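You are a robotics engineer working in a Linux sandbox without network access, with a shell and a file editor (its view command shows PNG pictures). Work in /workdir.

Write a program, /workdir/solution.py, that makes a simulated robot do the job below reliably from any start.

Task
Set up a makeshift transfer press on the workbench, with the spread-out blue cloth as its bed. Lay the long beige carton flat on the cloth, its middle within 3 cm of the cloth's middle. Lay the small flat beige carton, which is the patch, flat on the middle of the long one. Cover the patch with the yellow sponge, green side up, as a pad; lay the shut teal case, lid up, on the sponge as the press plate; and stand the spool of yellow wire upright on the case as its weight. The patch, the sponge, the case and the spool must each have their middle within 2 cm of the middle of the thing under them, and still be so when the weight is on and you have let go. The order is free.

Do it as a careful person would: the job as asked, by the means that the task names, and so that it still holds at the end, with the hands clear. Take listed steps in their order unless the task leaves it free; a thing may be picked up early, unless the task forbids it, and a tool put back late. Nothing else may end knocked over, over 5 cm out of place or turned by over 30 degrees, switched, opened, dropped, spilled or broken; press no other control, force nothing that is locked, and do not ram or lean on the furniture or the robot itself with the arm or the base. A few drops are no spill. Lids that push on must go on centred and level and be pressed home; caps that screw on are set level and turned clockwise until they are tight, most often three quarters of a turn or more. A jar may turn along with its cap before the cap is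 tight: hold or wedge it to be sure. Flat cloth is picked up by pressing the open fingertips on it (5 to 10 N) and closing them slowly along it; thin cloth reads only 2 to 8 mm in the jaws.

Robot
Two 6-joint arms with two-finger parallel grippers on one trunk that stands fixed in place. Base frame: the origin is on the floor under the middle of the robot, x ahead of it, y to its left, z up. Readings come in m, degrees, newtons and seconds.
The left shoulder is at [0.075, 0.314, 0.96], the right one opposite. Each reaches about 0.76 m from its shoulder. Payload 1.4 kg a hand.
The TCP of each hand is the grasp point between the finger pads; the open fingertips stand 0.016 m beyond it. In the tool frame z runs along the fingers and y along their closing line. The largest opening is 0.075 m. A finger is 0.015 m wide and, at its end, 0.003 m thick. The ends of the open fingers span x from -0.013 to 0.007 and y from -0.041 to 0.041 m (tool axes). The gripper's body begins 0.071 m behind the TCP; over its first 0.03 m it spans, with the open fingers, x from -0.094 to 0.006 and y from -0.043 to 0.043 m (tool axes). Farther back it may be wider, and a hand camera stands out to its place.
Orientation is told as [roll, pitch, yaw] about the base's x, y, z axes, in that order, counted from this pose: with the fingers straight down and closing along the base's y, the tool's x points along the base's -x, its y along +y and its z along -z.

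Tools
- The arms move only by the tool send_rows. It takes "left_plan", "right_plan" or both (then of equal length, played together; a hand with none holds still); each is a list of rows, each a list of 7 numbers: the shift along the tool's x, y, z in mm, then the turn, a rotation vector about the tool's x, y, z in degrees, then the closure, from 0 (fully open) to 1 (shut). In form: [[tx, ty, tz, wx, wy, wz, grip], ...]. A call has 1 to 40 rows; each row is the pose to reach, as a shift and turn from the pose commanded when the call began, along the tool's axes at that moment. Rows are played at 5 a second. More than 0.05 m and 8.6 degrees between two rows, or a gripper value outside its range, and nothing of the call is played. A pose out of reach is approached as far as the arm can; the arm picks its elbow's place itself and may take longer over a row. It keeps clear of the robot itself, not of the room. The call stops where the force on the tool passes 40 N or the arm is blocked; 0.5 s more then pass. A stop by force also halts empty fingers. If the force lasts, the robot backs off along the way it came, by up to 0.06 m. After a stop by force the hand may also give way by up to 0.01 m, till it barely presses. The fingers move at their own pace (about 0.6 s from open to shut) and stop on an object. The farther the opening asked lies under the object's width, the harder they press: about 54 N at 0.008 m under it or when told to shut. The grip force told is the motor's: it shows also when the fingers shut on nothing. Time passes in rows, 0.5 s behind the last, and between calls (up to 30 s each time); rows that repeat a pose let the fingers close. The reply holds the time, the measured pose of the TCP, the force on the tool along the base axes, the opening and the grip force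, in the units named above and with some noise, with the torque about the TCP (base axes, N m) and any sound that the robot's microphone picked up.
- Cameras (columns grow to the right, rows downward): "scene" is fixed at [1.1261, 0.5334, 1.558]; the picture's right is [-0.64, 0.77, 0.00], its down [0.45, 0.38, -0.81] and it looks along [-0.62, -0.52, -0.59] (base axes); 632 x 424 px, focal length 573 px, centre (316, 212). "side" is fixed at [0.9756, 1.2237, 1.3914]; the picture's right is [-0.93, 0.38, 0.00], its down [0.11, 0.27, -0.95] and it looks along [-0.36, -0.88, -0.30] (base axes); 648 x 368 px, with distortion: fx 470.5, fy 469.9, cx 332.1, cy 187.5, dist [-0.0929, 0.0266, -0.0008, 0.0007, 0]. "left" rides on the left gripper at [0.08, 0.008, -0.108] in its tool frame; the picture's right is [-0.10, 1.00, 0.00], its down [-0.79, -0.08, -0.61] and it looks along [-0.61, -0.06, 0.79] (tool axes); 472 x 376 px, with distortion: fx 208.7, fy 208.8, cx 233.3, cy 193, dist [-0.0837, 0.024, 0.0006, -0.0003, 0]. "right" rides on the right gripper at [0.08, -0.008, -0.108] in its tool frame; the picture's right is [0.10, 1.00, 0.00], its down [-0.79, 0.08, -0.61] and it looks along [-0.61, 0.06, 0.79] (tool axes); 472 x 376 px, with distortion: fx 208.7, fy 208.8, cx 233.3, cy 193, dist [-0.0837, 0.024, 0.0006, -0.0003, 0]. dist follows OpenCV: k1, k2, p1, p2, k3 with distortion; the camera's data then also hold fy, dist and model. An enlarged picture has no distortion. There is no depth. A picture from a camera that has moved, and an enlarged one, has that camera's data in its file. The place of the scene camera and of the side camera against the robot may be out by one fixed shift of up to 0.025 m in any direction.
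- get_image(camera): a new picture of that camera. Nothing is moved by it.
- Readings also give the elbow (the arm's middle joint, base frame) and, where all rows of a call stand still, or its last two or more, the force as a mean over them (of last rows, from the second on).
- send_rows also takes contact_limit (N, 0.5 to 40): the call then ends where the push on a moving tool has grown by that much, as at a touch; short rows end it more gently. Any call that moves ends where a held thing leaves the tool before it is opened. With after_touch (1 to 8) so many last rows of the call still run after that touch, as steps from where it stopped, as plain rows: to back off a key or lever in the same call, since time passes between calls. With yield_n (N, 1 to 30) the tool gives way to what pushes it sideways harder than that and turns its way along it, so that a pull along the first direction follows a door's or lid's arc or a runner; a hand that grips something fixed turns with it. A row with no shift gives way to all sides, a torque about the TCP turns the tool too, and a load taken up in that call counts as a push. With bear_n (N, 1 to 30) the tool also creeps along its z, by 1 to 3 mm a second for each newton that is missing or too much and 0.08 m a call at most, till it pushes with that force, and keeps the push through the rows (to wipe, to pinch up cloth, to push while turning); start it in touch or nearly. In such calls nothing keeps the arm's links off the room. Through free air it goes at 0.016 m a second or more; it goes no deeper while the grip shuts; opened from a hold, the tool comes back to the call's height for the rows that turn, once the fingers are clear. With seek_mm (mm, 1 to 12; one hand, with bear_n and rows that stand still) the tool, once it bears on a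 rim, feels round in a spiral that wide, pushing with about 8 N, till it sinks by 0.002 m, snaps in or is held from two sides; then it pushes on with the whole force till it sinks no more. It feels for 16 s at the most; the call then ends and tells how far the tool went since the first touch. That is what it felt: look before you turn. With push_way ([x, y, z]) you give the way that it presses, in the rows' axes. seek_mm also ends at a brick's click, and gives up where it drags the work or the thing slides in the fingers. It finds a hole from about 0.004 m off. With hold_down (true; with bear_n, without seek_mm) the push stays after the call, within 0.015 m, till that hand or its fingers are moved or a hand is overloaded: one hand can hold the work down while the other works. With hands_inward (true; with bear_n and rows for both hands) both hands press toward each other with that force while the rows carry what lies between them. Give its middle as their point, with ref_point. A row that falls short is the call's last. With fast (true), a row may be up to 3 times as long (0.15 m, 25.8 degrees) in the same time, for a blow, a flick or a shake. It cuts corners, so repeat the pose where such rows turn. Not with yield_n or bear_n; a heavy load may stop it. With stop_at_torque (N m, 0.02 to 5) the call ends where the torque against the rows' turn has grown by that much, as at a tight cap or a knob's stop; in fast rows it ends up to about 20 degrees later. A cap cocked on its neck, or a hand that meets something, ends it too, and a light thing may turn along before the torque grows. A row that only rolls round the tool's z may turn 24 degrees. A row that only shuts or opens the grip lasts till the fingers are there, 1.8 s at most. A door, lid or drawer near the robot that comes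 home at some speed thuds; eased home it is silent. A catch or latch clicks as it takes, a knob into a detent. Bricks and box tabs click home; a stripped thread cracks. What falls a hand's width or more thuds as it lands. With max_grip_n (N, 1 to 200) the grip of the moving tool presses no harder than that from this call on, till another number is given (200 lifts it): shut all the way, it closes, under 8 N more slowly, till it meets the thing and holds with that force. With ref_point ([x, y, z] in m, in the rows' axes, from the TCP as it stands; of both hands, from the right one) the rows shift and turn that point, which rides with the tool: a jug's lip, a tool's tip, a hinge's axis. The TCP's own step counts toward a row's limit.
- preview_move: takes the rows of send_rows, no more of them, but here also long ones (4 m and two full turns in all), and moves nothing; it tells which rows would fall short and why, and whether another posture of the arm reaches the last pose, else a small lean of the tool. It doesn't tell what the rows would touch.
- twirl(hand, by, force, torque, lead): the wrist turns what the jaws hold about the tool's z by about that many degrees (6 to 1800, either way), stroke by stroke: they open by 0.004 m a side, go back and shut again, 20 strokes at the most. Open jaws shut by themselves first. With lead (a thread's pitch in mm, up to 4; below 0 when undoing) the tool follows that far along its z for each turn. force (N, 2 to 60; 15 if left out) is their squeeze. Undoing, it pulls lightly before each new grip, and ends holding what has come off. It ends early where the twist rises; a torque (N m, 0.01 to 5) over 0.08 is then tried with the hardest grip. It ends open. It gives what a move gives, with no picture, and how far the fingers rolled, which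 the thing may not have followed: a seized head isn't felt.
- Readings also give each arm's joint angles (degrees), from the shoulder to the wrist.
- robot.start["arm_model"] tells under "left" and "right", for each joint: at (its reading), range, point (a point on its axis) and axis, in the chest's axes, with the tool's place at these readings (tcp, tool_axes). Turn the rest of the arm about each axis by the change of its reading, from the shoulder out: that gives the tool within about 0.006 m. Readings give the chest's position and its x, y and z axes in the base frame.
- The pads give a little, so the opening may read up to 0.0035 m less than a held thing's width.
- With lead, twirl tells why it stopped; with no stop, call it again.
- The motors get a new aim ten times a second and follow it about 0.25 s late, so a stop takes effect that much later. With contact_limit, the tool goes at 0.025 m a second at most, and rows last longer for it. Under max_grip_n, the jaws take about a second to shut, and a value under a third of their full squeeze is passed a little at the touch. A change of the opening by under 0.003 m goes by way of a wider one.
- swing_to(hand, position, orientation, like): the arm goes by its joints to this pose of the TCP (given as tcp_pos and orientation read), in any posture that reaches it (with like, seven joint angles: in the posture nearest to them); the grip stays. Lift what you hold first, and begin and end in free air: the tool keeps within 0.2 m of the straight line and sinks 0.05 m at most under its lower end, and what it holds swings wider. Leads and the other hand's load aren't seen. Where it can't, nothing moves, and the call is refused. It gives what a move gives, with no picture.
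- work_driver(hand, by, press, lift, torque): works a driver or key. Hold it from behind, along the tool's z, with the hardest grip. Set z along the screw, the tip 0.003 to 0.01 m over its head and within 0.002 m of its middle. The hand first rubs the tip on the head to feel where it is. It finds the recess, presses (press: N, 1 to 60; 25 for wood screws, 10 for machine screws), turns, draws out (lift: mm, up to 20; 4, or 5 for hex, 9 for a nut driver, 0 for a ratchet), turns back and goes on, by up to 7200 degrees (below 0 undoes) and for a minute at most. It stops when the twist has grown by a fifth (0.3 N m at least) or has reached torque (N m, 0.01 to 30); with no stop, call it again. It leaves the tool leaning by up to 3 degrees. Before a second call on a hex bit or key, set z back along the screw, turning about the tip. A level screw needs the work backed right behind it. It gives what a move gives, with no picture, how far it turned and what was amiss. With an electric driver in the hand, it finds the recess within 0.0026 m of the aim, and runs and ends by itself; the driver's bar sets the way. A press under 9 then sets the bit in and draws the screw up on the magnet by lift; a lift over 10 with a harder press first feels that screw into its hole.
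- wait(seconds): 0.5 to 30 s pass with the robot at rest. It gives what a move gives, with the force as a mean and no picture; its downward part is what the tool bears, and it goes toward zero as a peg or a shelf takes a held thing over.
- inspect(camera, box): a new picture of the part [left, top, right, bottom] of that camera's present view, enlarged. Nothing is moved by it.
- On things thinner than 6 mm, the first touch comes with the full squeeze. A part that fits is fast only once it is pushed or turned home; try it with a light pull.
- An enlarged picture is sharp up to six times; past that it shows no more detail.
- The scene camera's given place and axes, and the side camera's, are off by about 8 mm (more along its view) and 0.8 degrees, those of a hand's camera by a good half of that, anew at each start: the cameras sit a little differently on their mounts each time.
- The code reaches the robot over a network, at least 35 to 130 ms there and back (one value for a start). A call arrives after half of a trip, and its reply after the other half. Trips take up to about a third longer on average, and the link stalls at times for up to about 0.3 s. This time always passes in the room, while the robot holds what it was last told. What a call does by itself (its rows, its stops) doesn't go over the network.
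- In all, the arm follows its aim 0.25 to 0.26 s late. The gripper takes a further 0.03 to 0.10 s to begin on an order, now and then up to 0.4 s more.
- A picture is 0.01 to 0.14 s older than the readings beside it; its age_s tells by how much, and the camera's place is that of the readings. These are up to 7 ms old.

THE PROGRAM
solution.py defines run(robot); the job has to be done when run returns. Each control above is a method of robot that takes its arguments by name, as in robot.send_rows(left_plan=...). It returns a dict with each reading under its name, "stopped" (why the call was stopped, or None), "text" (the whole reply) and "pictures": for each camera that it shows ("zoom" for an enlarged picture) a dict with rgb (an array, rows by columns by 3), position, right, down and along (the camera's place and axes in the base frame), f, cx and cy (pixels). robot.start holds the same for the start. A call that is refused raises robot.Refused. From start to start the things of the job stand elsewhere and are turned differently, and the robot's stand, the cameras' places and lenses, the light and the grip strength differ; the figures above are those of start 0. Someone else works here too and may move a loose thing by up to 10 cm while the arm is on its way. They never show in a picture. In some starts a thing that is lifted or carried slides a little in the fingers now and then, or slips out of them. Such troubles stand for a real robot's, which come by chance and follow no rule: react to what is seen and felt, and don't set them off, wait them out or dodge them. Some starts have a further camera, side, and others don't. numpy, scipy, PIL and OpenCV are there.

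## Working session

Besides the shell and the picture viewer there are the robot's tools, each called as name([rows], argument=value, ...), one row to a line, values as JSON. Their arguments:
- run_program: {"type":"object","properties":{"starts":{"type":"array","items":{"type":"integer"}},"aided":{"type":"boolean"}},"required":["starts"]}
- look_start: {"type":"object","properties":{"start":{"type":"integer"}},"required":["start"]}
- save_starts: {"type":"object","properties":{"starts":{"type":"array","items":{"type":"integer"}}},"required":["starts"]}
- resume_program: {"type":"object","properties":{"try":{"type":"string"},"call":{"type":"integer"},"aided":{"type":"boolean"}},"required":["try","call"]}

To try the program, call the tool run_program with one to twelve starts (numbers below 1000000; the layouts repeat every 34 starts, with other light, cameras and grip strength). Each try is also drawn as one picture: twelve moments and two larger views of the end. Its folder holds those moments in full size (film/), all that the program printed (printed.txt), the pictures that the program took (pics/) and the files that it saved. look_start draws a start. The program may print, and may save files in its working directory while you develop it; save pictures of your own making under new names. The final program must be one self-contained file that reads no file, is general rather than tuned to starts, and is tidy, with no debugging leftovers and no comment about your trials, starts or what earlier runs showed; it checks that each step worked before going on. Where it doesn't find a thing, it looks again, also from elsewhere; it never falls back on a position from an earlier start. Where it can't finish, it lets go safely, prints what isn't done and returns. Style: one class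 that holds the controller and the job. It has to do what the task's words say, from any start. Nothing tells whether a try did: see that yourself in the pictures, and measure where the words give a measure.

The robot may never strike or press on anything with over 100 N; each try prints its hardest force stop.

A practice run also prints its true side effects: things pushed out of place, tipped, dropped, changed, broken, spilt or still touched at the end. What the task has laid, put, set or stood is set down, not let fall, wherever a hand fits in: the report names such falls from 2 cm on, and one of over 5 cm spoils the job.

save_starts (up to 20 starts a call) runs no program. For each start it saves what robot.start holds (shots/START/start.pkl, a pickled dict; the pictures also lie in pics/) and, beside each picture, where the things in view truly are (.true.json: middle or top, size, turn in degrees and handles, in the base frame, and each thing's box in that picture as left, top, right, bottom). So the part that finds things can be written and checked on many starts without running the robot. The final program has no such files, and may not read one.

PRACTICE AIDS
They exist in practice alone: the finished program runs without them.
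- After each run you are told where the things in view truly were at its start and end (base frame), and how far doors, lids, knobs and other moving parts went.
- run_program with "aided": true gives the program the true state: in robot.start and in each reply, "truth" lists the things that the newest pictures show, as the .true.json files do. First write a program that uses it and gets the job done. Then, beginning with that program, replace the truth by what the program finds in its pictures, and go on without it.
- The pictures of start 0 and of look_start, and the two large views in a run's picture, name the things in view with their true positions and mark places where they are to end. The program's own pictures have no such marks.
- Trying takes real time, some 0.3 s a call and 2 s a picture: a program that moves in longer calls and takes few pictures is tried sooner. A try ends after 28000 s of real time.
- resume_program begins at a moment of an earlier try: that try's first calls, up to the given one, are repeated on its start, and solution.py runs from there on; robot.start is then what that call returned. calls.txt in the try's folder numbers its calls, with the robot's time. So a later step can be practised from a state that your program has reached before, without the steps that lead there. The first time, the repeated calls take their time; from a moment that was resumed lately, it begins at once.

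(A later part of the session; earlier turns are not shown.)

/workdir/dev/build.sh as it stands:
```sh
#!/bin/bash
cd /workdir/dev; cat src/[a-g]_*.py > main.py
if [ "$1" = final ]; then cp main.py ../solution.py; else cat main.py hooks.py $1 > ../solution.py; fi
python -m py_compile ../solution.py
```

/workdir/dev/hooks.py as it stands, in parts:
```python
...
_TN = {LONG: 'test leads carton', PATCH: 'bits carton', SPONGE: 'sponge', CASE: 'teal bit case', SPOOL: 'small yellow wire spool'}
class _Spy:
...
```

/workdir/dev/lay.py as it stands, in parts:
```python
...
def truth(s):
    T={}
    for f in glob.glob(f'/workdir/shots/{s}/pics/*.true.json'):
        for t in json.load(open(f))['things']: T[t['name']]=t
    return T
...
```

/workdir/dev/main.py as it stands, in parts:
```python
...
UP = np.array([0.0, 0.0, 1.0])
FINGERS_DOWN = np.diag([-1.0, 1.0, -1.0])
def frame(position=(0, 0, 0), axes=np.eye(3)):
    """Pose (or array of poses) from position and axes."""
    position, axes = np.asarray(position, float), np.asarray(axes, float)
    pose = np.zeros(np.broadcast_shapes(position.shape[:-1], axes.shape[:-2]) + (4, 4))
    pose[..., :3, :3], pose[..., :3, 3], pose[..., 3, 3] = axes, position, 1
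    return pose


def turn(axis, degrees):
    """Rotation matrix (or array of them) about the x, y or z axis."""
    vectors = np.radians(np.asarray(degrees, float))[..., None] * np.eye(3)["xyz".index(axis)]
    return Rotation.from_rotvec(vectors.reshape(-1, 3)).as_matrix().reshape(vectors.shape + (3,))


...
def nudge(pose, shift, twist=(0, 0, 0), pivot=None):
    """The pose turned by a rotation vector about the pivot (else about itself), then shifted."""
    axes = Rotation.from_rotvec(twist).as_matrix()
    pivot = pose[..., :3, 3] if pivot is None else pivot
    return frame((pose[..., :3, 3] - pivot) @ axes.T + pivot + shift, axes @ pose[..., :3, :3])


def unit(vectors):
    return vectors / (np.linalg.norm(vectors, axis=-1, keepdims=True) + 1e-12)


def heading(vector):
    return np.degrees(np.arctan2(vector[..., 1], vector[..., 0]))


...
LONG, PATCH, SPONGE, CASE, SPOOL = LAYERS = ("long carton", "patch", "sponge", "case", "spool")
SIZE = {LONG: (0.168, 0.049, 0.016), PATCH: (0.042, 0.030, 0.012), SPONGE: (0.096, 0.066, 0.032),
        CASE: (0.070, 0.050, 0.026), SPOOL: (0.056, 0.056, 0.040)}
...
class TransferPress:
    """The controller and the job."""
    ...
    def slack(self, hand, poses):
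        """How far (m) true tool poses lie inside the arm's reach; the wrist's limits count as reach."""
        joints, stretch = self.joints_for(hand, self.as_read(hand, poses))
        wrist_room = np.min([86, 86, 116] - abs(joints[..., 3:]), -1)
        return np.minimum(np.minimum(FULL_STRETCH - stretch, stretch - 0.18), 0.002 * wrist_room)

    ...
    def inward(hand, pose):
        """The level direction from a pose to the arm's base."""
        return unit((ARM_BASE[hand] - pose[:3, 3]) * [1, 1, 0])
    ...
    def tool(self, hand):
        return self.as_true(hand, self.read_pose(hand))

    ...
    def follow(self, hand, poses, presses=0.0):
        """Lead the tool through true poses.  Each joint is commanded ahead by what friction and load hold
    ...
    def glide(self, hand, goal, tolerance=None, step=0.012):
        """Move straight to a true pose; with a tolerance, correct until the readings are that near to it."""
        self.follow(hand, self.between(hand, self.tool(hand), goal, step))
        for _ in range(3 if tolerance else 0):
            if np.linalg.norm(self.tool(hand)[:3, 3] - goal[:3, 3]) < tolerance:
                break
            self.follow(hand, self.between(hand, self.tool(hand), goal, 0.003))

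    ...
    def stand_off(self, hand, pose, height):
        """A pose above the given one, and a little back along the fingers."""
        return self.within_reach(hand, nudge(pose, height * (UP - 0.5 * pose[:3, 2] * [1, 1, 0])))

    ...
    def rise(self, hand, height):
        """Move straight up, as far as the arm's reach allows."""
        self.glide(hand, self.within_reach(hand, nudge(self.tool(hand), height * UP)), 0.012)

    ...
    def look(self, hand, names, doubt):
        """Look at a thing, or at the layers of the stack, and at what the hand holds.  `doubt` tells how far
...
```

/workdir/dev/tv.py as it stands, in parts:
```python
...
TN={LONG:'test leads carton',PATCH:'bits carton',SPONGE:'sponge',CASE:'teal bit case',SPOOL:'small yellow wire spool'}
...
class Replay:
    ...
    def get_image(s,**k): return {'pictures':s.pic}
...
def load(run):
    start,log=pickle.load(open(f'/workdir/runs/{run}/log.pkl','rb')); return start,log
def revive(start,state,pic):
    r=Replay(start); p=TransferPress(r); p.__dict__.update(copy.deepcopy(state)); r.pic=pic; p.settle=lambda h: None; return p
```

```bash
cd /workdir/dev; cat src/g_job.py; cat hooks.py; cat x7.py; cat vb.sh; cat show.py
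```

```text
    # ------------------------------------------------------------------ handling things

    def goal_of(self, name):
        """Where the middle of the next layer's underside belongs: over the patch, which bears the load, and
        over the layer under it."""
        below = LAYERS[:LAYERS.index(name)]
        if not below:
            return np.r_[self.middle, CLOTH_TOP]
        middle = (self.places[below[:2][-1]][:2, 3] + self.places[below[-1]][:2, 3]) / 2
        return np.r_[middle, self.places[below[-1]][2, 3] + SIZE[below[-1]][2]]

    def free_spot(self, hand):
        """A place on the cloth, clear of the pile and of other things, where the hand can set its load down."""
        name, held = self.held[hand]
        radius = np.hypot(*SIZE[name][:2]) / 2
        spots = np.r_[self.middle, CLOTH_TOP] + lattice(0.18, 0.18, 0, step=0.02)
        spots = spots[self.depth(self.cloth, spots) > 0.6 * radius + 0.008]
        gaps = [self.distance(frame(spots), np.array([[0, 0, 0, radius]]), *entry) for entry in self.places.items()]
        off_middle = np.linalg.norm(spots[:, :2] - self.middle, axis=1)
        gap = np.min([np.full(len(spots), 0.05) if name == LONG else off_middle - 0.06 - radius, *gaps], 0)
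        costs = 4 * ramp(gap, 0.05, 0) + 500 * np.maximum(-gap, 0) + 5 * off_middle
        costs += [min(self.settings(hand, name, held[None], spot, self.places)[1][0], 30) for spot in spots]
        return spots[costs.argmin()]

    def approach(self, name, goal, plan):
        """Bring the hand over a thing, looking twice on the way down.  Gives the plan as it then stands."""
        hand = plan.hand
        if hand not in self.mount_errors:
            self.calibrate(hand)
        self.set_grip(hand, float(plan.sliding), 10)
        doubt = 0.028 if hand in self.anchored else 0.056
        self.travel(hand, self.off_wall(hand, self.stand_off(hand, plan.pose, 0.08), 0.8 * doubt))
        for doubt in (doubt, 0.012):
            if not self.look(hand, list(self.pile) if name in self.pile else [name], doubt):
                self.misses[name] += 1
                self.anchored.discard(hand)
                if name not in self.pile:
                    del self.places[name]
                raise Setback(f"the {name} is not where it was")
            plan = self.plan(name, goal, [hand], plan.sliding, plan.pose)
            if plan is None or plan.blockers:
                raise Setback(f"the {name} lies otherwise than thought")
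            if doubt > 0.012:
                above = self.places[name][2, 3] + SIZE[name][2] + 0.03 - plan.pose[2, 3]
                self.glide(hand, self.stand_off(hand, plan.pose, above), 0.004)
        return plan

    def pick(self, name, goal, plan):
        """Take a thing and lift it."""
        hand, pose = plan.hand, self.approach(name, goal, plan).pose
        self.glide(hand, pose, 0.0025, step=0.006)
        held = self.clamped(name, np.linalg.inv(self.tool(hand)) @ self.places[name])
        self.set_grip(hand, 1.0, GRASPS[name][4])
        width = np.linalg.norm(held[1, :2] * SIZE[name][:2])
        if not 0.72 * width < self.gap(hand) < width + 0.006:
            self.misses[name] += 1
            raise Setback(f"the fingers did not get a good hold of the {name}")
        self.held[hand], self.misses[name] = (name, held), 0
        del self.places[name]
        if name in self.pile:
            self.pile.remove(name)
        self.rise(hand, 0.035)

    def slide(self, name, plan):
        """Press the shut fingers lightly on a thing and draw it along; harder, if it has not followed before."""
        start = self.places[name][:3, 3]
        stuck = sum(np.linalg.norm(start - earlier) < 0.012 for earlier in self.strokes)
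        if stuck > 3:
            raise Impasse(f"the {name} cannot be brought within reach")
        plan = self.approach(name, None, plan)
        self.glide(plan.hand, self.within_reach(plan.hand, nudge(plan.pose, 0.003 * UP)), 0.0025, step=0.006)
        rows = np.arange(29)
        shares, presses = np.interp(rows, (4, 24), (0, 1)), np.interp(rows, (0, 4, 24, 28), (0, 1, 1, 0))
        self.strokes.append(start)
        self.follow(plan.hand, nudge(plan.pose, shares[:, None] * plan.stroke), SLIDING_PRESS * 1.4 ** stuck * presses)
        self.places[name] = nudge(self.places[name], plan.stroke)
        self.rise(plan.hand, 0.05)
        self.park(plan.hand)
        self.set_grip(plan.hand, 0.0)

    def put(self, hand, stacking):
        """Set the held thing down, on the pile or else aside on the cloth, and look at how it lies."""
        name = self.held[hand][0]
        under = list(self.pile) if stacking else []
        spot = None if stacking else self.free_spot(hand)

        def over(height):
            goal = self.goal_of(name) if stacking else spot
            poses, cost = self.settings(hand, name, self.held[hand][1][None], goal, self.places)
            if stacking and np.isinf(cost[0]):
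                raise Setback(f"the {name} cannot be set on the pile as it is held")
            return self.within_reach(hand, nudge(poses[0], height * UP))

        pose = over(0.035)
        if under:
            beside = pose[:3, 1] * np.sign(pose[:3, 1] @ (self.tool(hand) - pose)[:3, 3])
            pose = nudge(pose, 0.075 * beside - 0.05 * ramp(-pose[2, 2], 0.8, 0.5) * pose[:3, 2] * [1, 1, 0])
        self.travel(hand, self.within_reach(hand, pose))
        if not self.look(hand, under, 0.028 if hand in self.anchored else 0.056) and under:
            self.anchored.discard(hand)
            raise Setback("the pile is not as it was")
        if under:
            self.travel(hand, over(0.03))
        self.glide(hand, over(0.014), 0.004, step=0.008)
        self.look(hand, under, 0.009)
        self.glide(hand, over(0.007), 0.002, step=0.004)
        self.glide(hand, over(-0.004), step=0.004)
        place = self.tool(hand) @ self.held.pop(hand)[1]
        self.places[name] = frame([*place[:2, 3], (self.goal_of(name) if stacking else spot)[2]],
                                  turn("z", heading(place[:3, 0])))
        if stacking:
            self.pile.append(name)
            self.placings[name] += 1
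        self.set_grip(hand, 0.0)
        self.glide(hand, self.stand_off(hand, self.tool(hand), 0.06))
        self.look(hand, under + [name], 0.009)

    def move(self, name, stacking, waiting=()):
        """Put a thing on the pile, or aside; or first do what has to be done for that."""
        goal = self.goal_of(name) if stacking else None
        plan = self.plan(name, goal) or self.plan(name, None, sliding=True)
        if plan is None:
            raise Impasse(f"the {name} is out of reach")
        blockers = [other for other in plan.blockers if other not in waiting]
        if blockers:
            self.move(blockers[0], False, (*waiting, name))
        elif plan.sliding:
            self.slide(name, plan)
        else:
            self.pick(name, goal, plan)
            self.put(plan.hand, stacking)

    # ------------------------------------------------------------------ the job

    def sound_layers(self):
        """How many layers of the pile, from below, lie flat and centred.  The top one is held to a closer
        measure, as long as trying again may help."""
        middle = self.middle
        for count, name in enumerate(self.pile):
            place = self.places[name]
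            spare = 0.010 if name == self.pile[-1] and self.placings[name] < 3 else 0.003
            if np.linalg.norm(place[:2, 3] - middle) > (0.03 if name == LONG else 0.02) - spare or place[2, 2] < 0.99:
                return count
            middle = place[:2, 3]
        return len(self.pile)

    def advance(self):
        """Look at how things stand and do the next step.  Tells whether the press is complete."""
        for hand in HANDS:
            self.park(hand)
        self.survey()
        if self.cloth is None or len(self.places) < len(LAYERS):
            self.look_around()
        if self.cloth is None:
            raise Impasse("the cloth was not found")
        sound = self.sound_layers()
        if sound == len(LAYERS):
            return True
        name = LAYERS[sound]
        if name not in self.places:
            raise Impasse(f"the {name} was not found")
        bed = np.array([[0, 0, 0, 0.09 if name == LONG else 0]])
        on_bed = [other for other, place in self.places.items() if other != name and other not in self.pile
                  and self.distance(frame(self.goal_of(LONG)), bed, other, place) < 0]
        if len(self.pile) > sound + 1:
            self.move(self.pile[-1], False)
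        elif on_bed:
            self.move(on_bed[0], False)
        else:
            self.move(name, True)
        return False

    def free_hand(self, hand):
        """Set aside what the hand still holds, or open it and lift it off the work."""
        if hand not in self.aims:
            self.wake(hand)
        if hand in self.held:
            self.rise(hand, 0.02)
            self.put(hand, False)
        elif self.grips[hand] or self.clearance(hand, self.tool(hand)) < 0.02:
            self.set_grip(hand, 0.0)
            self.rise(hand, 0.06)

    def wake(self, hand):
        """Tilt the hand forward, so that its camera sees the bench."""
        self.take_aim(hand)
        start = self.tool(hand)[:3, 3]
        radius = np.linalg.norm(start[:2] - ARM_BASE[hand][:2])
        self.glide(hand, self.radial_pose(hand, self.homes[hand], radius, max(start[2], 1.02), 30), step=0.025)

    def let_go(self, hand):
        """Lower a load that could not be set aside onto whatever is under it, and open the hand."""
        if hand in self.held:
            self.glide(hand, nudge(self.tool(hand), -self.clearance(hand, self.tool(hand)) * UP), step=0.006)
            del self.held[hand]
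            self.free_hand(hand)

    def build(self):
        """Go on step by step until the press stands."""
        setbacks = Counter()
        for _ in range(40):
            try:
                for hand in HANDS:
                    self.free_hand(hand)
                if self.advance():
                    return
            except (Setback, self.robot.Refused) as setback:
                print(f"Looking again: {setback}")
                setbacks[str(setback)] += 1
                if setbacks[str(setback)] > 5:
                    raise Impasse(f"time and again {setback}") from setback
        raise Impasse("it took too many steps")

    def work(self):
        try:
            self.build()
            print("The press is set up.")
        except Impasse as impasse:
            for step, hand in product((self.free_hand, self.let_go, self.park), HANDS):
                with suppress(Setback, self.robot.Refused):
                    step(hand)
            print(f"Not done, since {impasse}. Not in place: {', '.join(LAYERS[self.sound_layers():])}.")


def run(robot):
    TransferPress(robot).work()


# ======================= dev hooks =======================
import pickle, copy, time, traceback
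np.set_printoptions(precision=1, suppress=True, linewidth=220)
_V = open("verbose.txt", "w"); _LOG = []; _N = [0]; _T0 = time.time()
def _v(*a): print(f"[{_N[0]}]", *a, file=_V, flush=True)
_TN = {LONG: 'test leads carton', PATCH: 'bits carton', SPONGE: 'sponge', CASE: 'teal bit case', SPOOL: 'small yellow wire spool'}
class _Spy:
    def __init__(s, robot): s._r = robot; s.start = robot.start; s.Refused = robot.Refused; s.truth = {}; s.pic = None
    def __getattr__(s, n):
        def call(**k):
            _N[0] += 1
            r = getattr(s._r, n)(**k)
            if r.get('pictures'):
                s.pic = r['pictures']
                for t in r.get('truth') or []: s.truth[t['name']] = t
            if r.get('stopped') or 'short' in r.get('text', '') or 'sound' in r.get('text', ''):
                _v('   !!', n, r.get('stopped'), [l for l in r['text'].split('\n') if not l.startswith(('left_', 'right_', 'chest'))])
            return r
        return call
def _state(p): return copy.deepcopy({k: v for k, v in p.__dict__.items() if k not in ('robot', 'wholes', 'readings')} | {'readings': {k: v for k, v in p.readings.items() if k not in ('pictures', 'truth', 'arm_model')}})
def _ps(T): return f"{T[:3,3]*1000} y{heading(T[:3,0]):.0f} t{np.degrees(np.arccos(np.clip(abs(T[2,2]),0,1))):.1f}"
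def _tr(p, n):
    t = p.robot.truth.get(_TN[n]); return '' if t is None else f"TRUE {np.array(t['centre'])*1000} y{t.get('yaw',0)+90:.0f} t{t.get('tilt')}"
def _wrap(name, after, before=None):
    f = getattr(TransferPress, name, None)
    if f is None: return
    def g(p, *a, **k):
        b = before(p, *a, **k) if before else None
        try: r = f(p, *a, **k)
        except Exception as e: _v(name, 'RAISED', repr(e)); raise
        if after: after(p, r, b, *a, **k)
        return r
    setattr(TransferPress, name, g)
def _err(p, h): return f"err {p.errors[h][0]*1000} {Rotation.from_matrix(p.errors[h][1]).as_rotvec(degrees=True)}"
_F = {}
def _fit(p, r, b, *a, **k): _F.update({n: round(float(x), 2) for n, x in r[1].items()})
_wrap('fit', _fit)
def _look(p, r, b, h, names, *a, **k):
    _LOG.append(('look', _N[0], b, (h, names, *a), p.robot.pic, copy.deepcopy(p.robot.truth), _state(p)))
    _v('look', h, r, _err(p, h), {n: _F.get(n) for n in names}); _F2 = dict(_F); _F.clear()
    for n in names:
        if n in p.places: _v('      ', n, _ps(p.places[n]), _tr(p, n))
    if h in p.held: n, T = p.held[h]; _v('       held', n, _F2.get(n), T[:3, 3] * 1000, _ps(p.tool(h) @ T), _tr(p, n))
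_wrap('look', _look, lambda p, *a, **k: _state(p))
def _survey(p, r, b, *a, **k):
    _LOG.append(('survey', _N[0], b, a, p.robot.pic, copy.deepcopy(p.robot.truth), _state(p)))
    _v('survey', None if p.middle is None else p.middle * 1000, p.robot.truth.get('microfibre cloth', {}).get('centre'), p.pile)
    for n in p.places: _v('      ', n, _ps(p.places[n]), _tr(p, n))
_wrap('survey', _survey, lambda p, *a, **k: _state(p))
def _mv(tag): return lambda p, r, b, h, goal, *a, **k: _v(tag, h, _ps(goal), 'miss', (p.tool(h) - goal)[:3, 3] * 1000, f'calls {_N[0]-b} slack {p.slack(h, goal)*1000:.0f} F', p.readings[h + '_contact_force'], 'gap', p.gap(h))
_wrap('glide', _mv('glide'), lambda *a, **k: _N[0]); _wrap('travel', _mv('travel'), lambda *a, **k: _N[0])
_wrap('set_grip', lambda p, r, b, h, *a, **k: _v('grip', h, a, p.gap(h), p.readings[h + '_grip_force']))
_wrap('calibrate', lambda p, r, b, h: (_v('calib', h, p.mount_errors[h] * 1000, p.casts), _LOG.append(('calib', _N[0], None, (h,), p.robot.pic, None, _state(p)))))
for _n in ('pick', 'put', 'slide', 'look_around', 'move'):
    _wrap(_n, None, lambda p, *a, _n=_n, **k: _v('==', _n, [x for x in a if isinstance(x, (str, bool))], 'clock', p.readings['clock'], f'real {time.time()-_T0:.0f}'))
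def run(robot):
    try: TransferPress(_Spy(robot)).work()
    except Exception: traceback.print_exc(file=_V); print(traceback.format_exc()[-400:])
    finally: pickle.dump((robot.start, _LOG), open('log.pkl', 'wb')); _v(f'real {time.time()-_T0:.0f}')

RUN, CALL, NAME, H = '018_start44', 39, LONG, 'left'
TRIALS = [(58, 62, 4), (58, 62, 7), (58, -62, 4), (66, 78, 4), (66, -78, 4), (52, 30, 4), (52, 0, 4), (52, 0, 2.2)]
def run(robot):
    start, log = pickle.load(open(f'/workdir/runs/{RUN}/log.pkl', 'rb'))
    st = [e for e in log if e[1] == CALL][0][-1]
    spy = _Spy(robot); spy.start = start
    p = TransferPress(spy); p.__dict__.update(st); h = H
    def true():
        spy.get_image(camera='scene'); return np.array(spy.truth[_TN[NAME]]['centre'])
    p.readings = spy.wait(seconds=0.5)
    for tilt, roll, press in TRIALS:
        place = p.places[NAME]; inw = p.inward(h, place)
        spot = place[:3, 3] + SIZE[NAME][2] * UP + (np.array([-.055, 0, 0]) if NAME == LONG else 0.008 * inw)
        axes = turn('z', heading(-inw)) @ turn('y', -tilt) @ FINGERS_DOWN @ turn('z', roll)
        tips = np.array(list(product((-0.002, 0.006), (-0.003, 0.003), [0.016]))) @ axes.T
        pose = frame(spot - tips[tips[:, 2].argmin()], axes)
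        p.glide(h, p.stand_off(h, pose, 0.03), 0.004); p.look(h, [NAME], 0.012); t0 = true()
        p.glide(h, nudge(pose, 0.003 * UP), 0.0025, step=0.006); a = p.tool(h)[:3, 3]
        rows = np.arange(19); shares, presses = np.interp(rows, (5, 14), (0, 1)), np.interp(rows, (0, 4, 15, 18), (0, 1, 1, 0))
        p.follow(h, nudge(pose, shares[:, None] * 0.016 * np.array([-.8, -.6, 0])), press * presses); b = p.tool(h)[:3, 3]
        p.rise(h, 0.03); d = true() - t0; p.places[NAME] = nudge(place, d)
        print(tilt, roll, press, f'slack {p.slack(h, pose)*1000:.0f} tool', (b - a) * 1000, 'thing', d * 1000)
#!/bin/bash
# vb.sh run from to [grep -v pattern]
awk -F'[][]' -v a=$2 -v b=$3 '$2>=a && $2<=b' /workdir/runs/$1/verbose.txt | grep -v "${4:-^NONE}" | sed 's/  */ /g; s/long carton/long/g; s/calls [0-9]* //' | cut -c1-${W:-170}
# show.py run call... : overlays as logged
from tv import *
start,log=load(sys.argv[1]); ims=[]
for kind,n,b,args,pic,truth,a in log:
    if str(n) not in sys.argv[2:]: continue
    p=revive(start,a,pic)
    if kind=='survey':
        v=p.view_of('scene',list(pic.values())[0]); v.pose=p.scene_pose if p.scene_pose is not None else v.pose; im=draw(p,v,p.places,z=1)
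    else:
        h=args[0]; v=p.hand_view(h,np.zeros((1,3)),0); poses={k:p.places[k] for k in (args[1] if kind=='look' else []) if k in p.places}
        if h in p.held: poses[p.held[h][0]]=p.tool(h)@p.held[h][1]
        im=draw(p,v,poses,p.screens(LAYERS,h),z=1)
    cv2.putText(im,str(n),(4,16),0,.5,(255,255,0)); ims.append(im)
sheet(ims,min(3,len(ims)))
```

```bash
cd /workdir/dev; ls ../runs | tail -20; cat tv.py; cat tp.py; cat offs.py; for r in ../runs/018_* ../runs/017_*; do n=$(basename $r); echo "$n: $(grep -c '== slide' $r/verbose.txt)"; done
```

```text
017_start4
017_start5
018_start34
018_start36
018_start37
018_start43
018_start44
018_start5
018_start52
018_start54
018_start56
018_start60
018_start63
018_start64
019_start34
020_start34
021_start34
022_start44
023_start44
024_start44
import pickle,sys,glob,time,copy,numpy as np
np.set_printoptions(precision=2,suppress=True,linewidth=200)
from main import *
TN={LONG:'test leads carton',PATCH:'bits carton',SPONGE:'sponge',CASE:'teal bit case',SPOOL:'small yellow wire spool'}
def true_poses(truth):
    T={t['name']:t for t in truth}; B={}
    for k,n in TN.items():
        if n not in T: continue
        t=T[n]; c=np.array(t['centre'],float)
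        if k==SPONGE:
            C=np.array(t['corners']); e=max((C[1]-C[0],C[2]-C[1]),key=lambda e:np.hypot(*e[:2])); yaw=heading(e); c[2]-=.016
        else: yaw=t['yaw']+90; c[2]=t['foot_top_z'][0]
        B[k]=frame(c,turn('z',yaw))
    return B
def draw(p,view,poses,screens=(),z=2):
    im=cv2.resize(view.rgb.astype(np.uint8),None,fx=z,fy=z,interpolation=cv2.INTER_CUBIC)
    for n,T in poses.items():
        oth=[(q,poses[o]) for o in poses if o!=n for q in PARTS[o]]
        for e in p.edges(view,n,T,[*screens,*oth]):
            nr,off,st=p.find_edges(view,e,.001); px=p.project(view,e.points)[0]
            for a,s,o in zip(px,st,off): cv2.circle(im,tuple(int(round(((v+.5)*z-.5)*8)) for v in a),10,(0,255,0) if s>.25 else (255,0,0),-1,cv2.LINE_AA,3)
    return im
def sheet(ims,cols,out='/workdir/dev/v.png'):
    h=max(i.shape[0] for i in ims); w=max(i.shape[1] for i in ims); M=np.zeros((h*((len(ims)+cols-1)//cols),w*cols,3),np.uint8)
    for k,i in enumerate(ims): M[k//cols*h:k//cols*h+i.shape[0],k%cols*w:k%cols*w+i.shape[1]]=i
    cv2.imwrite(out,M[...,::-1])
class Replay:
    class Refused(Exception): pass
    def __init__(s,start): s.start=start; s.pic=None
    def get_image(s,**k): return {'pictures':s.pic}
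    inspect=get_image
def load(run):
    start,log=pickle.load(open(f'/workdir/runs/{run}/log.pkl','rb')); return start,log
def revive(start,state,pic):
    r=Replay(start); p=TransferPress(r); p.__dict__.update(copy.deepcopy(state)); r.pic=pic; p.settle=lambda h: None; return p
from tv import *
for s in map(int,sys.argv[1:]) if sys.argv[1:] else range(34):
    st=pickle.load(open(f'/workdir/shots/{s}/start.pkl','rb')); r=Replay(st); r.pic=st['pictures']; p=TransferPress(r); p.survey()
    from lay import truth
    T=truth(s); B=true_poses(T.values()); mid=np.array(T['microfibre cloth']['centre']); sh=np.r_[mid[:2]-p.middle,0]
    p.places=B; p.middle=mid[:2]; p.cloth=(p.cloth+sh[:2]).astype(np.float32); p.bench=(p.bench+sh[:2]).astype(np.float32); p.wall[3]+=sh@p.wall[:3]
    o=f'{s:2d} '; z=CLOTH_TOP; t=time.time()
    for n in LAYERS:
        goal=np.array([mid[0],mid[1],z]); o+=f'|{n[:4]} '
        for k in range(3):
            b=p.plan(n,goal) or p.plan(n,None,sliding=True)
            if b is None: o+='NONE '; break
            L=np.linalg.inv(B[n])@b.pose; tilt=np.degrees(np.arccos(-b.pose[2,2])); off=np.linalg.norm((L@[*PAD,1])[:2]); q=p.joints_for(b.hand,b.pose)[0]
            bl="".join("["+x[:4]+"]" for x in b.blockers)
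            if b.sliding: o+=f'SLIDE({b.stroke[0]*100:.0f},{b.stroke[1]*100:.0f} t{tilt:.0f} r{q[5]:.0f} o{off*1000:.0f}){bl} '; B[n]=nudge(B[n],b.stroke); continue
            on=p.settings(b.hand,n,p.clamped(n,np.linalg.inv(L))[None],goal,{k:v for k,v in B.items() if k!=n})[1][0]
            o+=f'{b.hand[0]}{tilt:.0f} o{off*1000:.0f}{"" if on<3.9 else f" on{on:.0f}"}{bl}'; break
        B[n]=frame(goal,turn('z',heading(goal-ARM_BASE[b.hand if b else 'right']))); z+=SIZE[n][2]; p.pile.append(n)
    print(o,f'{time.time()-t:.1f}')
# estimated and true offsets from the patch (mm), per look at the pile
from tv import *
np.set_printoptions(precision=0)
for run in sorted(sum((glob.glob('/workdir/runs/'+a+'*') for a in sys.argv[1:]),[])):
    start,log=pickle.load(open(run+'/log.pkl','rb')); print(run[-11:])
    for kind,n,b,args,pic,truth,a in log:
        if not truth or PATCH not in a['pile'] or (kind=='look' and PATCH not in args[1]): continue
        p=revive(start,a,pic); c=lambda k: np.array(truth[TN[k]]['centre'][:2]); P=a['places'][PATCH][:2,3]; o=f'  {n} {kind[:4]} '
        T={k:a['places'][k] for k in a['pile'] if k!=PATCH}; T.update({'H'+k:p.tool(h)@t for h,(k,t) in a['held'].items()})
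        for k,t in T.items(): e=(t[:2,3]-P)*1000; r=(c(k.lstrip('H'))-c(PATCH))*1000; o+=f'{k[:4]} {r} e{e-r} '.replace('.','').replace('[ ','[')
        print(' '.join(o.split()))
018_start34: 1
018_start36: 1
018_start37: 0
018_start43: 1
018_start44: 6
018_start5: 1
018_start52: 2
018_start54: 5
018_start56: 2
018_start60: 0
018_start63: 2
018_start64: 1
017_start1: 1
017_start4: 1
017_start5: 25
```

```bash
cd /workdir/dev; cat > sl.py <<'E'
# slides: posture and outcome
from tv import *
import re
for run in sorted(sum((glob.glob('/workdir/runs/'+a+'*') for a in sys.argv[1:]),[])):
    start,log=pickle.load(open(run+'/log.pkl','rb')); V=open(run+'/verbose.txt').read()
    for m in re.finditer(r"\[(\d+)\] == slide \['([a-z ]+)'\]",V):
        n,name=int(m[1]),m[2]
        k=[i for i,e in enumerate(log) if e[1]>n and e[0]=='survey']
        looks=[e for e in log[:k[0] if k else None] if e[0]=='look' and e[1]>n]
        if not looks: continue
        e=looks[-1]; p=revive(start,e[-1],e[4]); h=e[3][0]; T=p.tool(h); q=p.readings[h+'_joint angles']
        d=(np.array(log[k[0]][5][TN[name]]['centre'])-e[5][TN[name]]['centre'])*1000 if k and e[5] and TN[name] in log[k[0]][5] else None
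        inw=p.inward(h,T); lean=np.degrees(np.arcsin(T[2,1]))
        print(run[-11:],n,name[:5],h[0],len(looks),f'tilt {np.degrees(np.arccos(-T[2,2])):.0f} y-lean {lean:.0f} x.z {T[2,0]:.2f} q',np.round(q),'moved',d)
E
python sl.py 018 017_start1 017_start4
```

```text
/017_start1 69 spong r 2 tilt 44 y-lean -20 x.z -0.60 q [ -6.  10.   0. 107.  24. 108. -11.] moved [-3. 45.  0.]
/017_start4 152 spool r 2 tilt 74 y-lean -70 x.z -0.19 q [ 14.  63.   0.  48.  -6.  80. -79.] moved [-75. -17.   0.]
018_start34 72 spong r 2 tilt 66 y-lean 63 x.z -0.19 q [ 4. 62.  0. 45.  6. 86. 77.] moved [-78. -17.   0.]
018_start36 83 spong r 2 tilt 32 y-lean -16 x.z -0.45 q [-22.  10.   0. 102.  39. 105.  -9.] moved [-21.  36.   0.]
018_start43 132 spool r 2 tilt 70 y-lean -56 x.z -0.44 q [-29.  58.   0.  53.   0.  94. -61.] moved [-46.  44.   0.]
018_start44 10 long  l 1 tilt 58 y-lean 49 x.z -0.40 q [ 12.  47.   0.  53.  22.  90. -62.] moved [0. 0. 0.]
018_start44 30 long  l 2 tilt 58 y-lean 49 x.z -0.39 q [ 13.  56.   0.  51.  10.  91. -60.] moved [-4. -1.  0.]
018_start44 51 long  l 2 tilt 59 y-lean 49 x.z -0.40 q [ 15.  56.   0.  51.   9.  98. -55.] moved [-2.  0.  0.]
018_start44 70 long  l 2 tilt 57 y-lean 48 x.z -0.39 q [ 15.  56.   0.  51.  11.  98. -55.] moved [-5. -1.  0.]
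018_start44 86 long  l 2 tilt 58 y-lean 49 x.z -0.39 q [ 17.  57.   0.  48.  12. 106. -50.] moved [ 0. -1.  0.]
/018_start5 7 long  l 2 tilt 62 y-lean 51 x.z -0.41 q [ 13.  60.   0.  48.  11.  91. -63.] moved [-68.  -3.   0.]
018_start52 10 long  l 2 tilt 61 y-lean 25 x.z -0.77 q [ 13.  65.   0.  33.  23.  89. -27.] moved [-69.  -5.   0.]
018_start52 141 spong r 2 tilt 31 y-lean -15 x.z -0.45 q [-11.  42.   0.  55.  51. 101. -12.] moved [-11.  24.   0.]
018_start54 227 spool r 2 tilt 62 y-lean -27 x.z -0.76 q [ -4.  55.   0.  45.  17. 105. -23.] moved [0. 0. 0.]
018_start54 242 spool r 2 tilt 61 y-lean -26 x.z -0.76 q [ -5.  53.   0.  49.  16. 102. -24.] moved [ 0. -1.  0.]
018_start54 259 spool r 2 tilt 61 y-lean -27 x.z -0.75 q [ -5.  53.   0.  48.  16. 102. -25.] moved [ 1. -2.  0.]
018_start54 276 spool r 2 tilt 62 y-lean -26 x.z -0.77 q [ -5.  55.   0.  45.  16. 104. -23.] moved [ 1. -1.  0.]
018_start56 7 long  l 2 tilt 67 y-lean -55 x.z -0.41 q [16. 60.  0. 52.  4. 88. 62.] moved [-63.  28.   0.]
018_start56 109 spong r 2 tilt 44 y-lean -20 x.z -0.60 q [ -9.  50.   0.  46.  42. 108. -13.] moved [-19.  42.   0.]
018_start63 10 long  l 2 tilt 57 y-lean -50 x.z -0.35 q [11. 56.  0. 51. 16. 95. 72.] moved [-1.  0.  0.]
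018_start63 37 long  l 2 tilt 61 y-lean -52 x.z -0.38 q [ 8. 58.  0. 50. 10. 78. 58.] moved [-69.   1.   0.]
018_start64 183 spool r 2 tilt 78 y-lean 73 x.z -0.20 q [  5.  64.   0.  49. -14. 103.  83.] moved [-77.  -4.   0.]
```

```bash
cd /workdir/dev; ./vb.sh 018_start54 225 262; python show.py 018_start54 226 232 235 241; ls ../runs/018_start54 ../runs/018_start54/film
```

```text
[225] travel right [ 340. -300.6 1080. ] y180 t28.0 miss [-1.8 -0.5 -0.6] slack 33 F [1.1, 0.3, 0.1] gap 0.0747
[227] survey [569.6 -67.5] [0.574, -0.069, 0.903] ['long', 'patch', 'sponge', 'case']
[227] spool [ 730. -416.4 900. ] y14 t0.0 TRUE [ 735. -413. 920.] y269 t0
[227] long [571.9 -71.2 906. ] y-29 t0.0 TRUE [577. -70. 913.] y151 t0
[227] patch [573.9 -75.9 922. ] y-27 t0.0 TRUE [580. -75. 927.] y-28 t0
[227] sponge [576. -72.7 934.7] y21 t0.9 TRUE [582. -72. 949.] y90 tNone
[227] case [577.6 -76.9 966.2] y-160 t0.8 TRUE [584. -75. 973.] y201 t0
[227] == move ['spool', True] clock 336.3 real 501
[227] == slide ['spool'] clock 336.3 real 501
[228] grip right (1.0, 10) 0.0003 0.1
[229] travel right [ 685.7 -402.8 1033.4] y-146 t62.0 miss [3.6 2.7 7.5] slack 22 F [-9.7, 0.4, -3.8] gap 0.0003
[231] look right True err [-13.3 0.5 -14.5] [-0.7 1.4 0.8] {'spool': 0.88}
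[231] spool [ 730. -416.4 900. ] y27 t0.0 TRUE [ 735. -413. 920.] y269 t0
[232] glide right [ 713.1 -409.3 970. ] y-150 t62.0 miss [ 0.9 -1.2 0.3] slack 19 F [-9.7, 1.4, -2.3] gap 0.0003
[234] look right True err [-12.9 1.1 -14.4] [-0.6 1.5 0.5] {'spool': 0.78}
[234] spool [ 730. -416.4 900. ] y24 t0.0 TRUE [ 735. -413. 920.] y269 t0
[236] glide right [ 719.7 -412.6 956.4] y-147 t62.0 miss [1.3 0.5 1.6] slack 21 F [-7.1, 1.1, -0.3] gap 0.0003
[238] glide right [ 688.6 -353. 995.4] y-148 t61.5 miss [1. 0.7 3.5] slack 36 F [-6.1, 0.0, -4.0] gap 0.0003
[239] travel right [ 340. -300.6 1080. ] y180 t28.0 miss [-2.8 -0.7 -4. ] slack 30 F [1.6, 0.7, 1.0] gap 0.0003
[240] grip right (0.0,) 0.0747 0.1
[242] survey [569.6 -67.5] [0.574, -0.069, 0.903] ['long', 'patch', 'sponge', 'case']
[242] spool [ 730. -416.7 900. ] y13 t0.0 TRUE [ 735. -413. 920.] y269 t0
[242] long [571.9 -71.3 906. ] y-29 t0.0 TRUE [577. -70. 913.] y151 t0
[242] patch [574. -75.9 922. ] y-27 t0.0 TRUE [580. -75. 927.] y-28 t0
[242] sponge [576. -72.7 934.8] y21 t0.9 TRUE [582. -72. 949.] y90 tNone
[242] case [577.5 -76.9 966.2] y-160 t0.9 TRUE [584. -75. 973.] y201 t0
[242] == move ['spool', True] clock 369.9 real 531
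[242] == slide ['spool'] clock 369.9 real 531
[243] grip right (1.0, 10) 0.0 13.1
[244] travel right [ 687.5 -398.4 1033.4] y-152 t62.0 miss [5.3 0.2 8.9] slack 17 F [-9.2, 0.8, -3.1] gap 0.0
[246] look right True err [-12.2 2.1 -14.6] [-0.6 1.4 0.5] {'spool': 0.86}
[246] spool [ 730. -416.7 900. ] y11 t0.0 TRUE [ 735. -413. 920.] y269 t0
[247] glide right [ 712.8 -410.5 970. ] y-148 t62.0 miss [-2.5 -0.4 -2.2] slack 23 F [-8.8, 1.2, -0.6] gap 0.0
[249] look right True err [-13.1 1. -14. ] [-0.7 1.5 0.6] {'spool': 0.77}
[249] spool [ 730. -416.7 900. ] y10 t0.0 TRUE [ 735. -413. 920.] y269 t0
[253] glide right [ 719.8 -412.6 956.4] y-149 t62.0 miss [-0.6 -1.5 -7.2] slack 20 F [-6.3, 0.2, -2.2] gap 0.0
[255] glide right [ 686.3 -351.7 999.6] y-149 t61.2 miss [1.2 0.3 5.9] slack 34 F [-8.9, 0.0, -3.3] gap 0.0
[256] travel right [ 340. -300.6 1080. ] y180 t28.0 miss [-0.9 -1.9 -3.7] slack 30 F [-0.3, 1.4, -0.4] gap 0.0
[257] grip right (0.0,) 0.0748 0.1
[259] survey [569.6 -67.5] [0.574, -0.069, 0.903] ['long', 'patch', 'sponge', 'case']
[259] spool [ 730.3 -417.3 900. ] y12 t0.0 TRUE [ 735. -414. 920.] y269 t0
[259] long [571.9 -71.3 906. ] y-29 t0.0 TRUE [577. -70. 913.] y151 t0
[259] patch [574. -75.9 922. ] y-27 t0.0 TRUE [580. -75. 927.] y-28 t0
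[259] sponge [576. -72.7 934.8] y21 t0.9 TRUE [582. -72. 949.] y90 tNone
[259] case [577.5 -77. 966.2] y-160 t0.9 TRUE [584. -75. 973.] y201 t0
[259] == move ['spool', True] clock 408.6 real 561
[259] == slide ['spool'] clock 408.6 real 561
[260] grip right (1.0, 10) 0.0002 0.2
[261] travel right [ 686.3 -403. 1033.4] y-147 t62.0 miss [3.7 3.4 6.1] slack 24 F [-9.2, 1.9, -3.4] gap 0.0002
../runs/018_start54:
calls.txt
film
film.png
log.pkl
pics
printed.txt
solution.py
verbose.txt

../runs/018_start54/film:
00_0s.png
01_22s.png
02_61s.png
03_79s.png
04_113s.png
05_147s.png
06_198s.png
07_235s.png
08_308s.png
09_370s.png
10_472s.png
11_481s.pngTraceback (most recent call last):
  File "/workdir/dev/show.py", line 14, in <module>
    sheet(ims,min(3,len(ims)))
    ~~~~~^^^^^^^^^^^^^^^^^^^^^
  File "/workdir/dev/tv.py", line 24, in sheet
    h=max(i.shape[0] for i in ims); w=max(i.shape[1] for i in ims); M=np.zeros((h*((len(ims)+cols-1)//cols),w*cols,3),np.uint8)
ValueError: max() iterable argument is empty
```

View /workdir/dev/v.png

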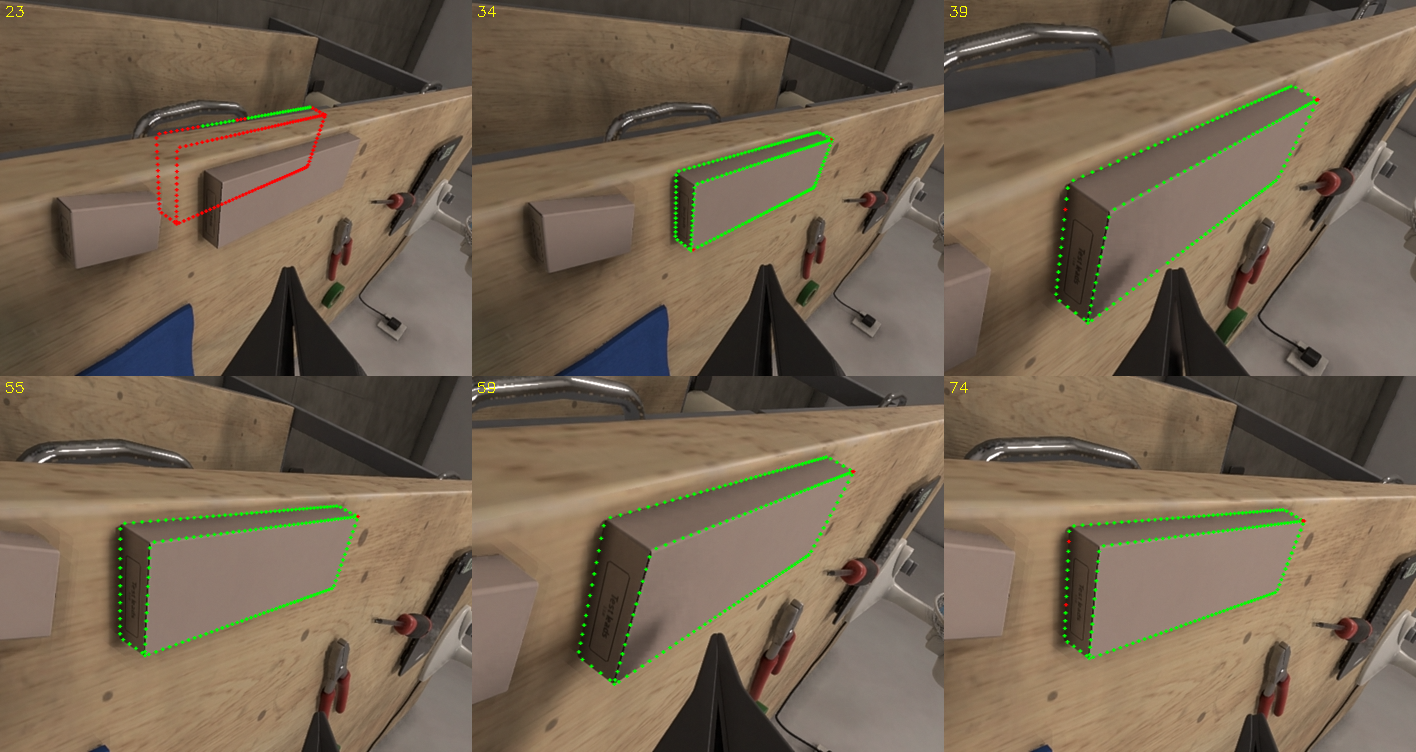

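```bash
cd /workdir/dev; python show.py 018_start54 231 234 249; sed -n 228,256p ../runs/018_start54/calls.txt | cut -c1-150
```

```text
228 342.3 s send_rows
229 347.1 s send_rows
230 348.3 s wait
231 348.4 s inspect
232 351.1 s send_rows
233 352.4 s wait
234 352.4 s inspect
235 354.2 s send_rows
236 355.2 s send_rows
237 361.6 s send_rows
238 363.5 s send_rows
239 368.3 s send_rows
240 369.9 s send_rows
241 369.9 s get_image
242 370.1 s inspect
243 376.5 s send_rows
244 381.4 s send_rows
245 382.7 s wait
246 382.8 s inspect
247 385.7 s send_rows
248 387.0 s wait
249 387.0 s inspect
250 388.8 s send_rows
251 390.7 s send_rows
252 392.5 s send_rows
253 393.9 s send_rows
254 400.2 s send_rows
255 402.3 s send_rows
256 407.0 s send_rows
```

View /workdir/dev/v.png

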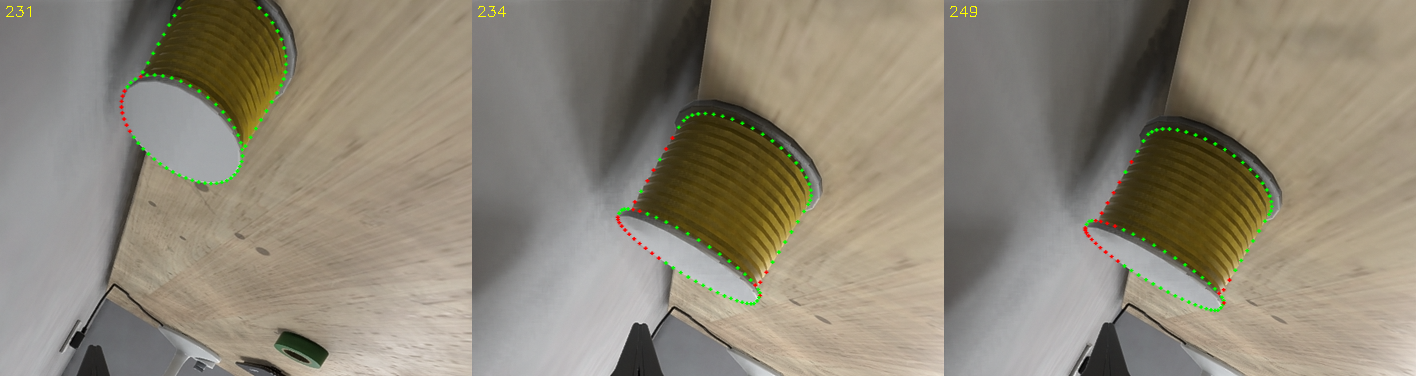

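```bash
cd /workdir/dev; cat > x7.py <<'E'

CASES = {'44': ('018_start44', 39, LONG, 'left', [(58, 62, 4), (58, 62, 8), (52, 30, 4), (52, 0, 4), (52, 0, 2.2), (58, -62, 4), (66, 78, 4), (58, 62, 12)]),
         '54': ('018_start54', 234, SPOOL, 'right', [(62, 30, 4), (62, 30, 8), (62, 62, 4), (62, 62, 8), (52, 0, 4), (52, 0, 8), (70, 78, 4), (62, 30, 12)])}
def run(robot):
    RUN, CALL, NAME, h, TRIALS = CASES['54' if robot.start['clock'] > 300 else '44']
    start, log = pickle.load(open(f'/workdir/runs/{RUN}/log.pkl', 'rb'))
    st = [e for e in log if e[1] == CALL][0][-1]
    spy = _Spy(robot); spy.start = start
    p = TransferPress(spy); p.__dict__.update(st)
    def true():
        spy.get_image(camera='scene'); return np.array(spy.truth[_TN[NAME]]['centre'])
    p.readings = spy.wait(seconds=0.5); way = -p.tool(h)[:3, 2] * [1, 1, 0]; way = unit(way)
    for tilt, roll, press in TRIALS:
        place = p.places[NAME]; inw = p.inward(h, place)
        spot = place[:3, 3] + SIZE[NAME][2] * UP + (np.array([-.045, 0, 0]) if NAME == LONG else 0.006 * inw)
        axes = turn('z', heading(-way)) @ turn('y', -tilt) @ FINGERS_DOWN @ turn('z', roll)
        tips = np.array(list(product((-0.002, 0.006), (-0.003, 0.003), [0.016]))) @ axes.T
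        pose = frame(spot - tips[tips[:, 2].argmin()], axes)
        high = p.stand_off(h, pose, 0.09)
        p.glide(h, frame(high[:3, 3], p.tool(h)[:3, :3])); p.glide(h, high)
        p.glide(h, p.stand_off(h, pose, 0.03), 0.004); p.look(h, [NAME], 0.012); t0 = true()
        p.glide(h, nudge(pose, 0.003 * UP), 0.0025, step=0.006); a = p.tool(h)[:3, 3]
        rows = np.arange(21); shares, presses = np.interp(rows, (7, 16), (0, 1)), np.interp(rows, (0, 4, 17, 20), (0, 1, 1, 0))
        p.follow(h, nudge(pose, shares[:, None] * 0.016 * inw), press * presses); b = p.tool(h)[:3, 3]
        p.rise(h, 0.03); d = true() - t0; p.places[NAME] = nudge(place, d)
        print(tilt, roll, press, f'lean {np.degrees(np.arcsin(axes[2,1])):.0f} slack {p.slack(h, pose)*1000:.0f} tool', (b - a) * 1000, 'thing', d * 1000)
E
./build.sh x7.py
```

```text
(no output)
```

resume_program(try="018_start44", call=39, aided=true)

```text
start 44: the program crashed; ended at 115 s after 28 calls; force stops 1, the hardest at 40 N; side effects: case e3 goods is still touched; picture: runs/025_start44/film.png
truly, at the start (base frame, m): test leads carton middle [0.825, 0.184, 0.908], turned 90.0 degrees; microfibre cloth middle [0.574, -0.069, 0.903], its own corners [[0.754, -0.224, 0.903], [0.727, 0.099, 0.904], [0.405, 0.079, 0.903], [0.431, -0.243, 0.905]], 100% lying open; bits carton middle [0.683, 0.195, 0.906], turned 78.0 degrees; sponge middle [0.515, -0.321, 0.916]; teal bit case middle [0.576, 0.155, 0.908], turned 90.0 degrees; small yellow wire spool middle [0.82, -0.225, 0.92], turned -174.0 degrees; bit case lid middle [0.576, 0.155, 0.921], turned 90.0 degrees
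truly, at the end (base frame, m): test leads carton middle [0.815, 0.186, 0.908], turned 90.0 degrees; microfibre cloth middle [0.574, -0.069, 0.903], its own corners [[0.754, -0.224, 0.903], [0.727, 0.099, 0.904], [0.405, 0.079, 0.903], [0.431, -0.243, 0.905]], 100% lying open; bits carton middle [0.683, 0.195, 0.906], turned 78.0 degrees; sponge middle [0.515, -0.321, 0.916]; teal bit case middle [0.576, 0.155, 0.908], turned 90.0 degrees; small yellow wire spool middle [0.82, -0.225, 0.92], turned -174.0 degrees; bit case lid middle [0.576, 0.155, 0.921], turned 90.0 degrees; right steel bench drawer middle [0.821, 0.016, 0.778], slid to 0.0 (shut 0.0, open 0.415); pliers middle [1.032, 0.014, 0.908], turned 120.0 degrees
truly, parts that move: right steel bench drawer slides from 0 (shut) to 415 (open) mm: 0 at the start, 0 to 0 on the way, 0 at the end
58 62 4 lean 48 slack 9 tool [-14.7   3.2  -1.5] thing [-2.  1.  0.]
58 62 8 lean 48 slack 12 tool [-11.7  -0.4  -2. ] thing [-8.  1.  0.]
Traceback (most recent call last):
  File "solution.py", line 1356, in run
    p.glide(h, p.stand_off(h, pose, 0.03), 0.004); p.look(h, [NAME], 0.012); t0 = true()
    ~~~~~~~^^^^^^^^^^^^^^^^^^^^^^^^^^^^^^^^^^^^^^
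  File "solution.py", line 1305, in g
    try: r = f(p, *a, **k)
             ~^^^^^^^^^^^^
  File "solution.py", line 632, in glide
    self.follow(hand, self.between(hand, self.tool(hand), goal, 0.003))
    ~~~~~~~~~~~^^^^^^^^^^^^^^^^^^^^^^^^^^^^^^^^^^^^^^^^^^^^^^^^^^^^^^^^
  File "solution.py", line 611, in follow
    self.send(hand, np.array(commands))
    ~~~~~~~~~^^^^^^^^^^^^^^^^^^^^^^^^^^
  File "solution.py", line 591, in send
    raise Setback(f"the {hand} arm was stopped")
<run_path>.Setback: the left arm was stopped
```

resume_program(try="018_start54", call=234, aided=true)

```text
start 54: the program ran to its end; ended at 755 s after 145 calls; force stops 0; side effects: none; picture: runs/026_start54/film.png
truly, at the start (base frame, m): test leads carton middle [0.732, 0.137, 0.908], turned 90.0 degrees; microfibre cloth middle [0.574, -0.069, 0.903], its own corners [[0.754, -0.224, 0.903], [0.727, 0.099, 0.904], [0.405, 0.079, 0.903], [0.431, -0.243, 0.905]], 100% lying open; bits carton middle [0.725, 0.192, 0.906], turned -85.0 degrees; sponge middle [0.487, -0.31, 0.916]; teal bit case middle [0.522, 0.155, 0.908], turned 90.0 degrees; small yellow wire spool middle [0.735, -0.413, 0.92], turned 179.0 degrees; bit case lid middle [0.522, 0.155, 0.921], turned 90.0 degrees
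truly, at the end (base frame, m): test leads carton middle [0.577, -0.07, 0.913], turned 61.0 degrees; microfibre cloth middle [0.574, -0.069, 0.903], its own corners [[0.754, -0.224, 0.903], [0.727, 0.099, 0.904], [0.405, 0.079, 0.903], [0.431, -0.243, 0.905]], 100% lying open; bits carton middle [0.58, -0.075, 0.927], turned -118.0 degrees; sponge middle [0.582, -0.072, 0.949]; teal bit case middle [0.584, -0.075, 0.973], turned 111.0 degrees; small yellow wire spool middle [0.734, -0.422, 0.92], turned -179.0 degrees; bit case lid middle [0.584, -0.075, 0.986], turned 111.0 degrees; insulating tape middle [1.052, -0.161, 0.909], turned 90.0 degrees
truly, parts that move: right steel bench drawer slides from 0 (shut) to 415 (open) mm: 0 at the start, 0 to 0 on the way, 0 at the end
62 30 4 lean 26 slack 39 tool [-20.6   2.9 -22.1] thing [ 1. -8.  0.]
62 30 8 lean 26 slack 37 tool [-22.8   2.7 -38.2] thing [ 0. -1.  0.]
62 62 4 lean 51 slack 54 tool [-17.7   3.8  -6.2] thing [0. 0. 0.]
62 62 8 lean 51 slack 56 tool [-21.3   3.  -20.5] thing [0. 0. 0.]
52 0 4 lean 0 slack -14 tool [-9.1  1.3  0.1] thing [-3.  0.  0.]
52 0 8 lean 0 slack -12 tool [-11.    1.7   1.8] thing [0. 0. 0.]
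70 78 4 lean 67 slack 72 tool [-3.   4.2 -0.8] thing [0. 0. 0.]
62 30 12 lean 26 slack 38 tool [-18.   -0.5  -2.8] thing [1. 0. 0.]
```

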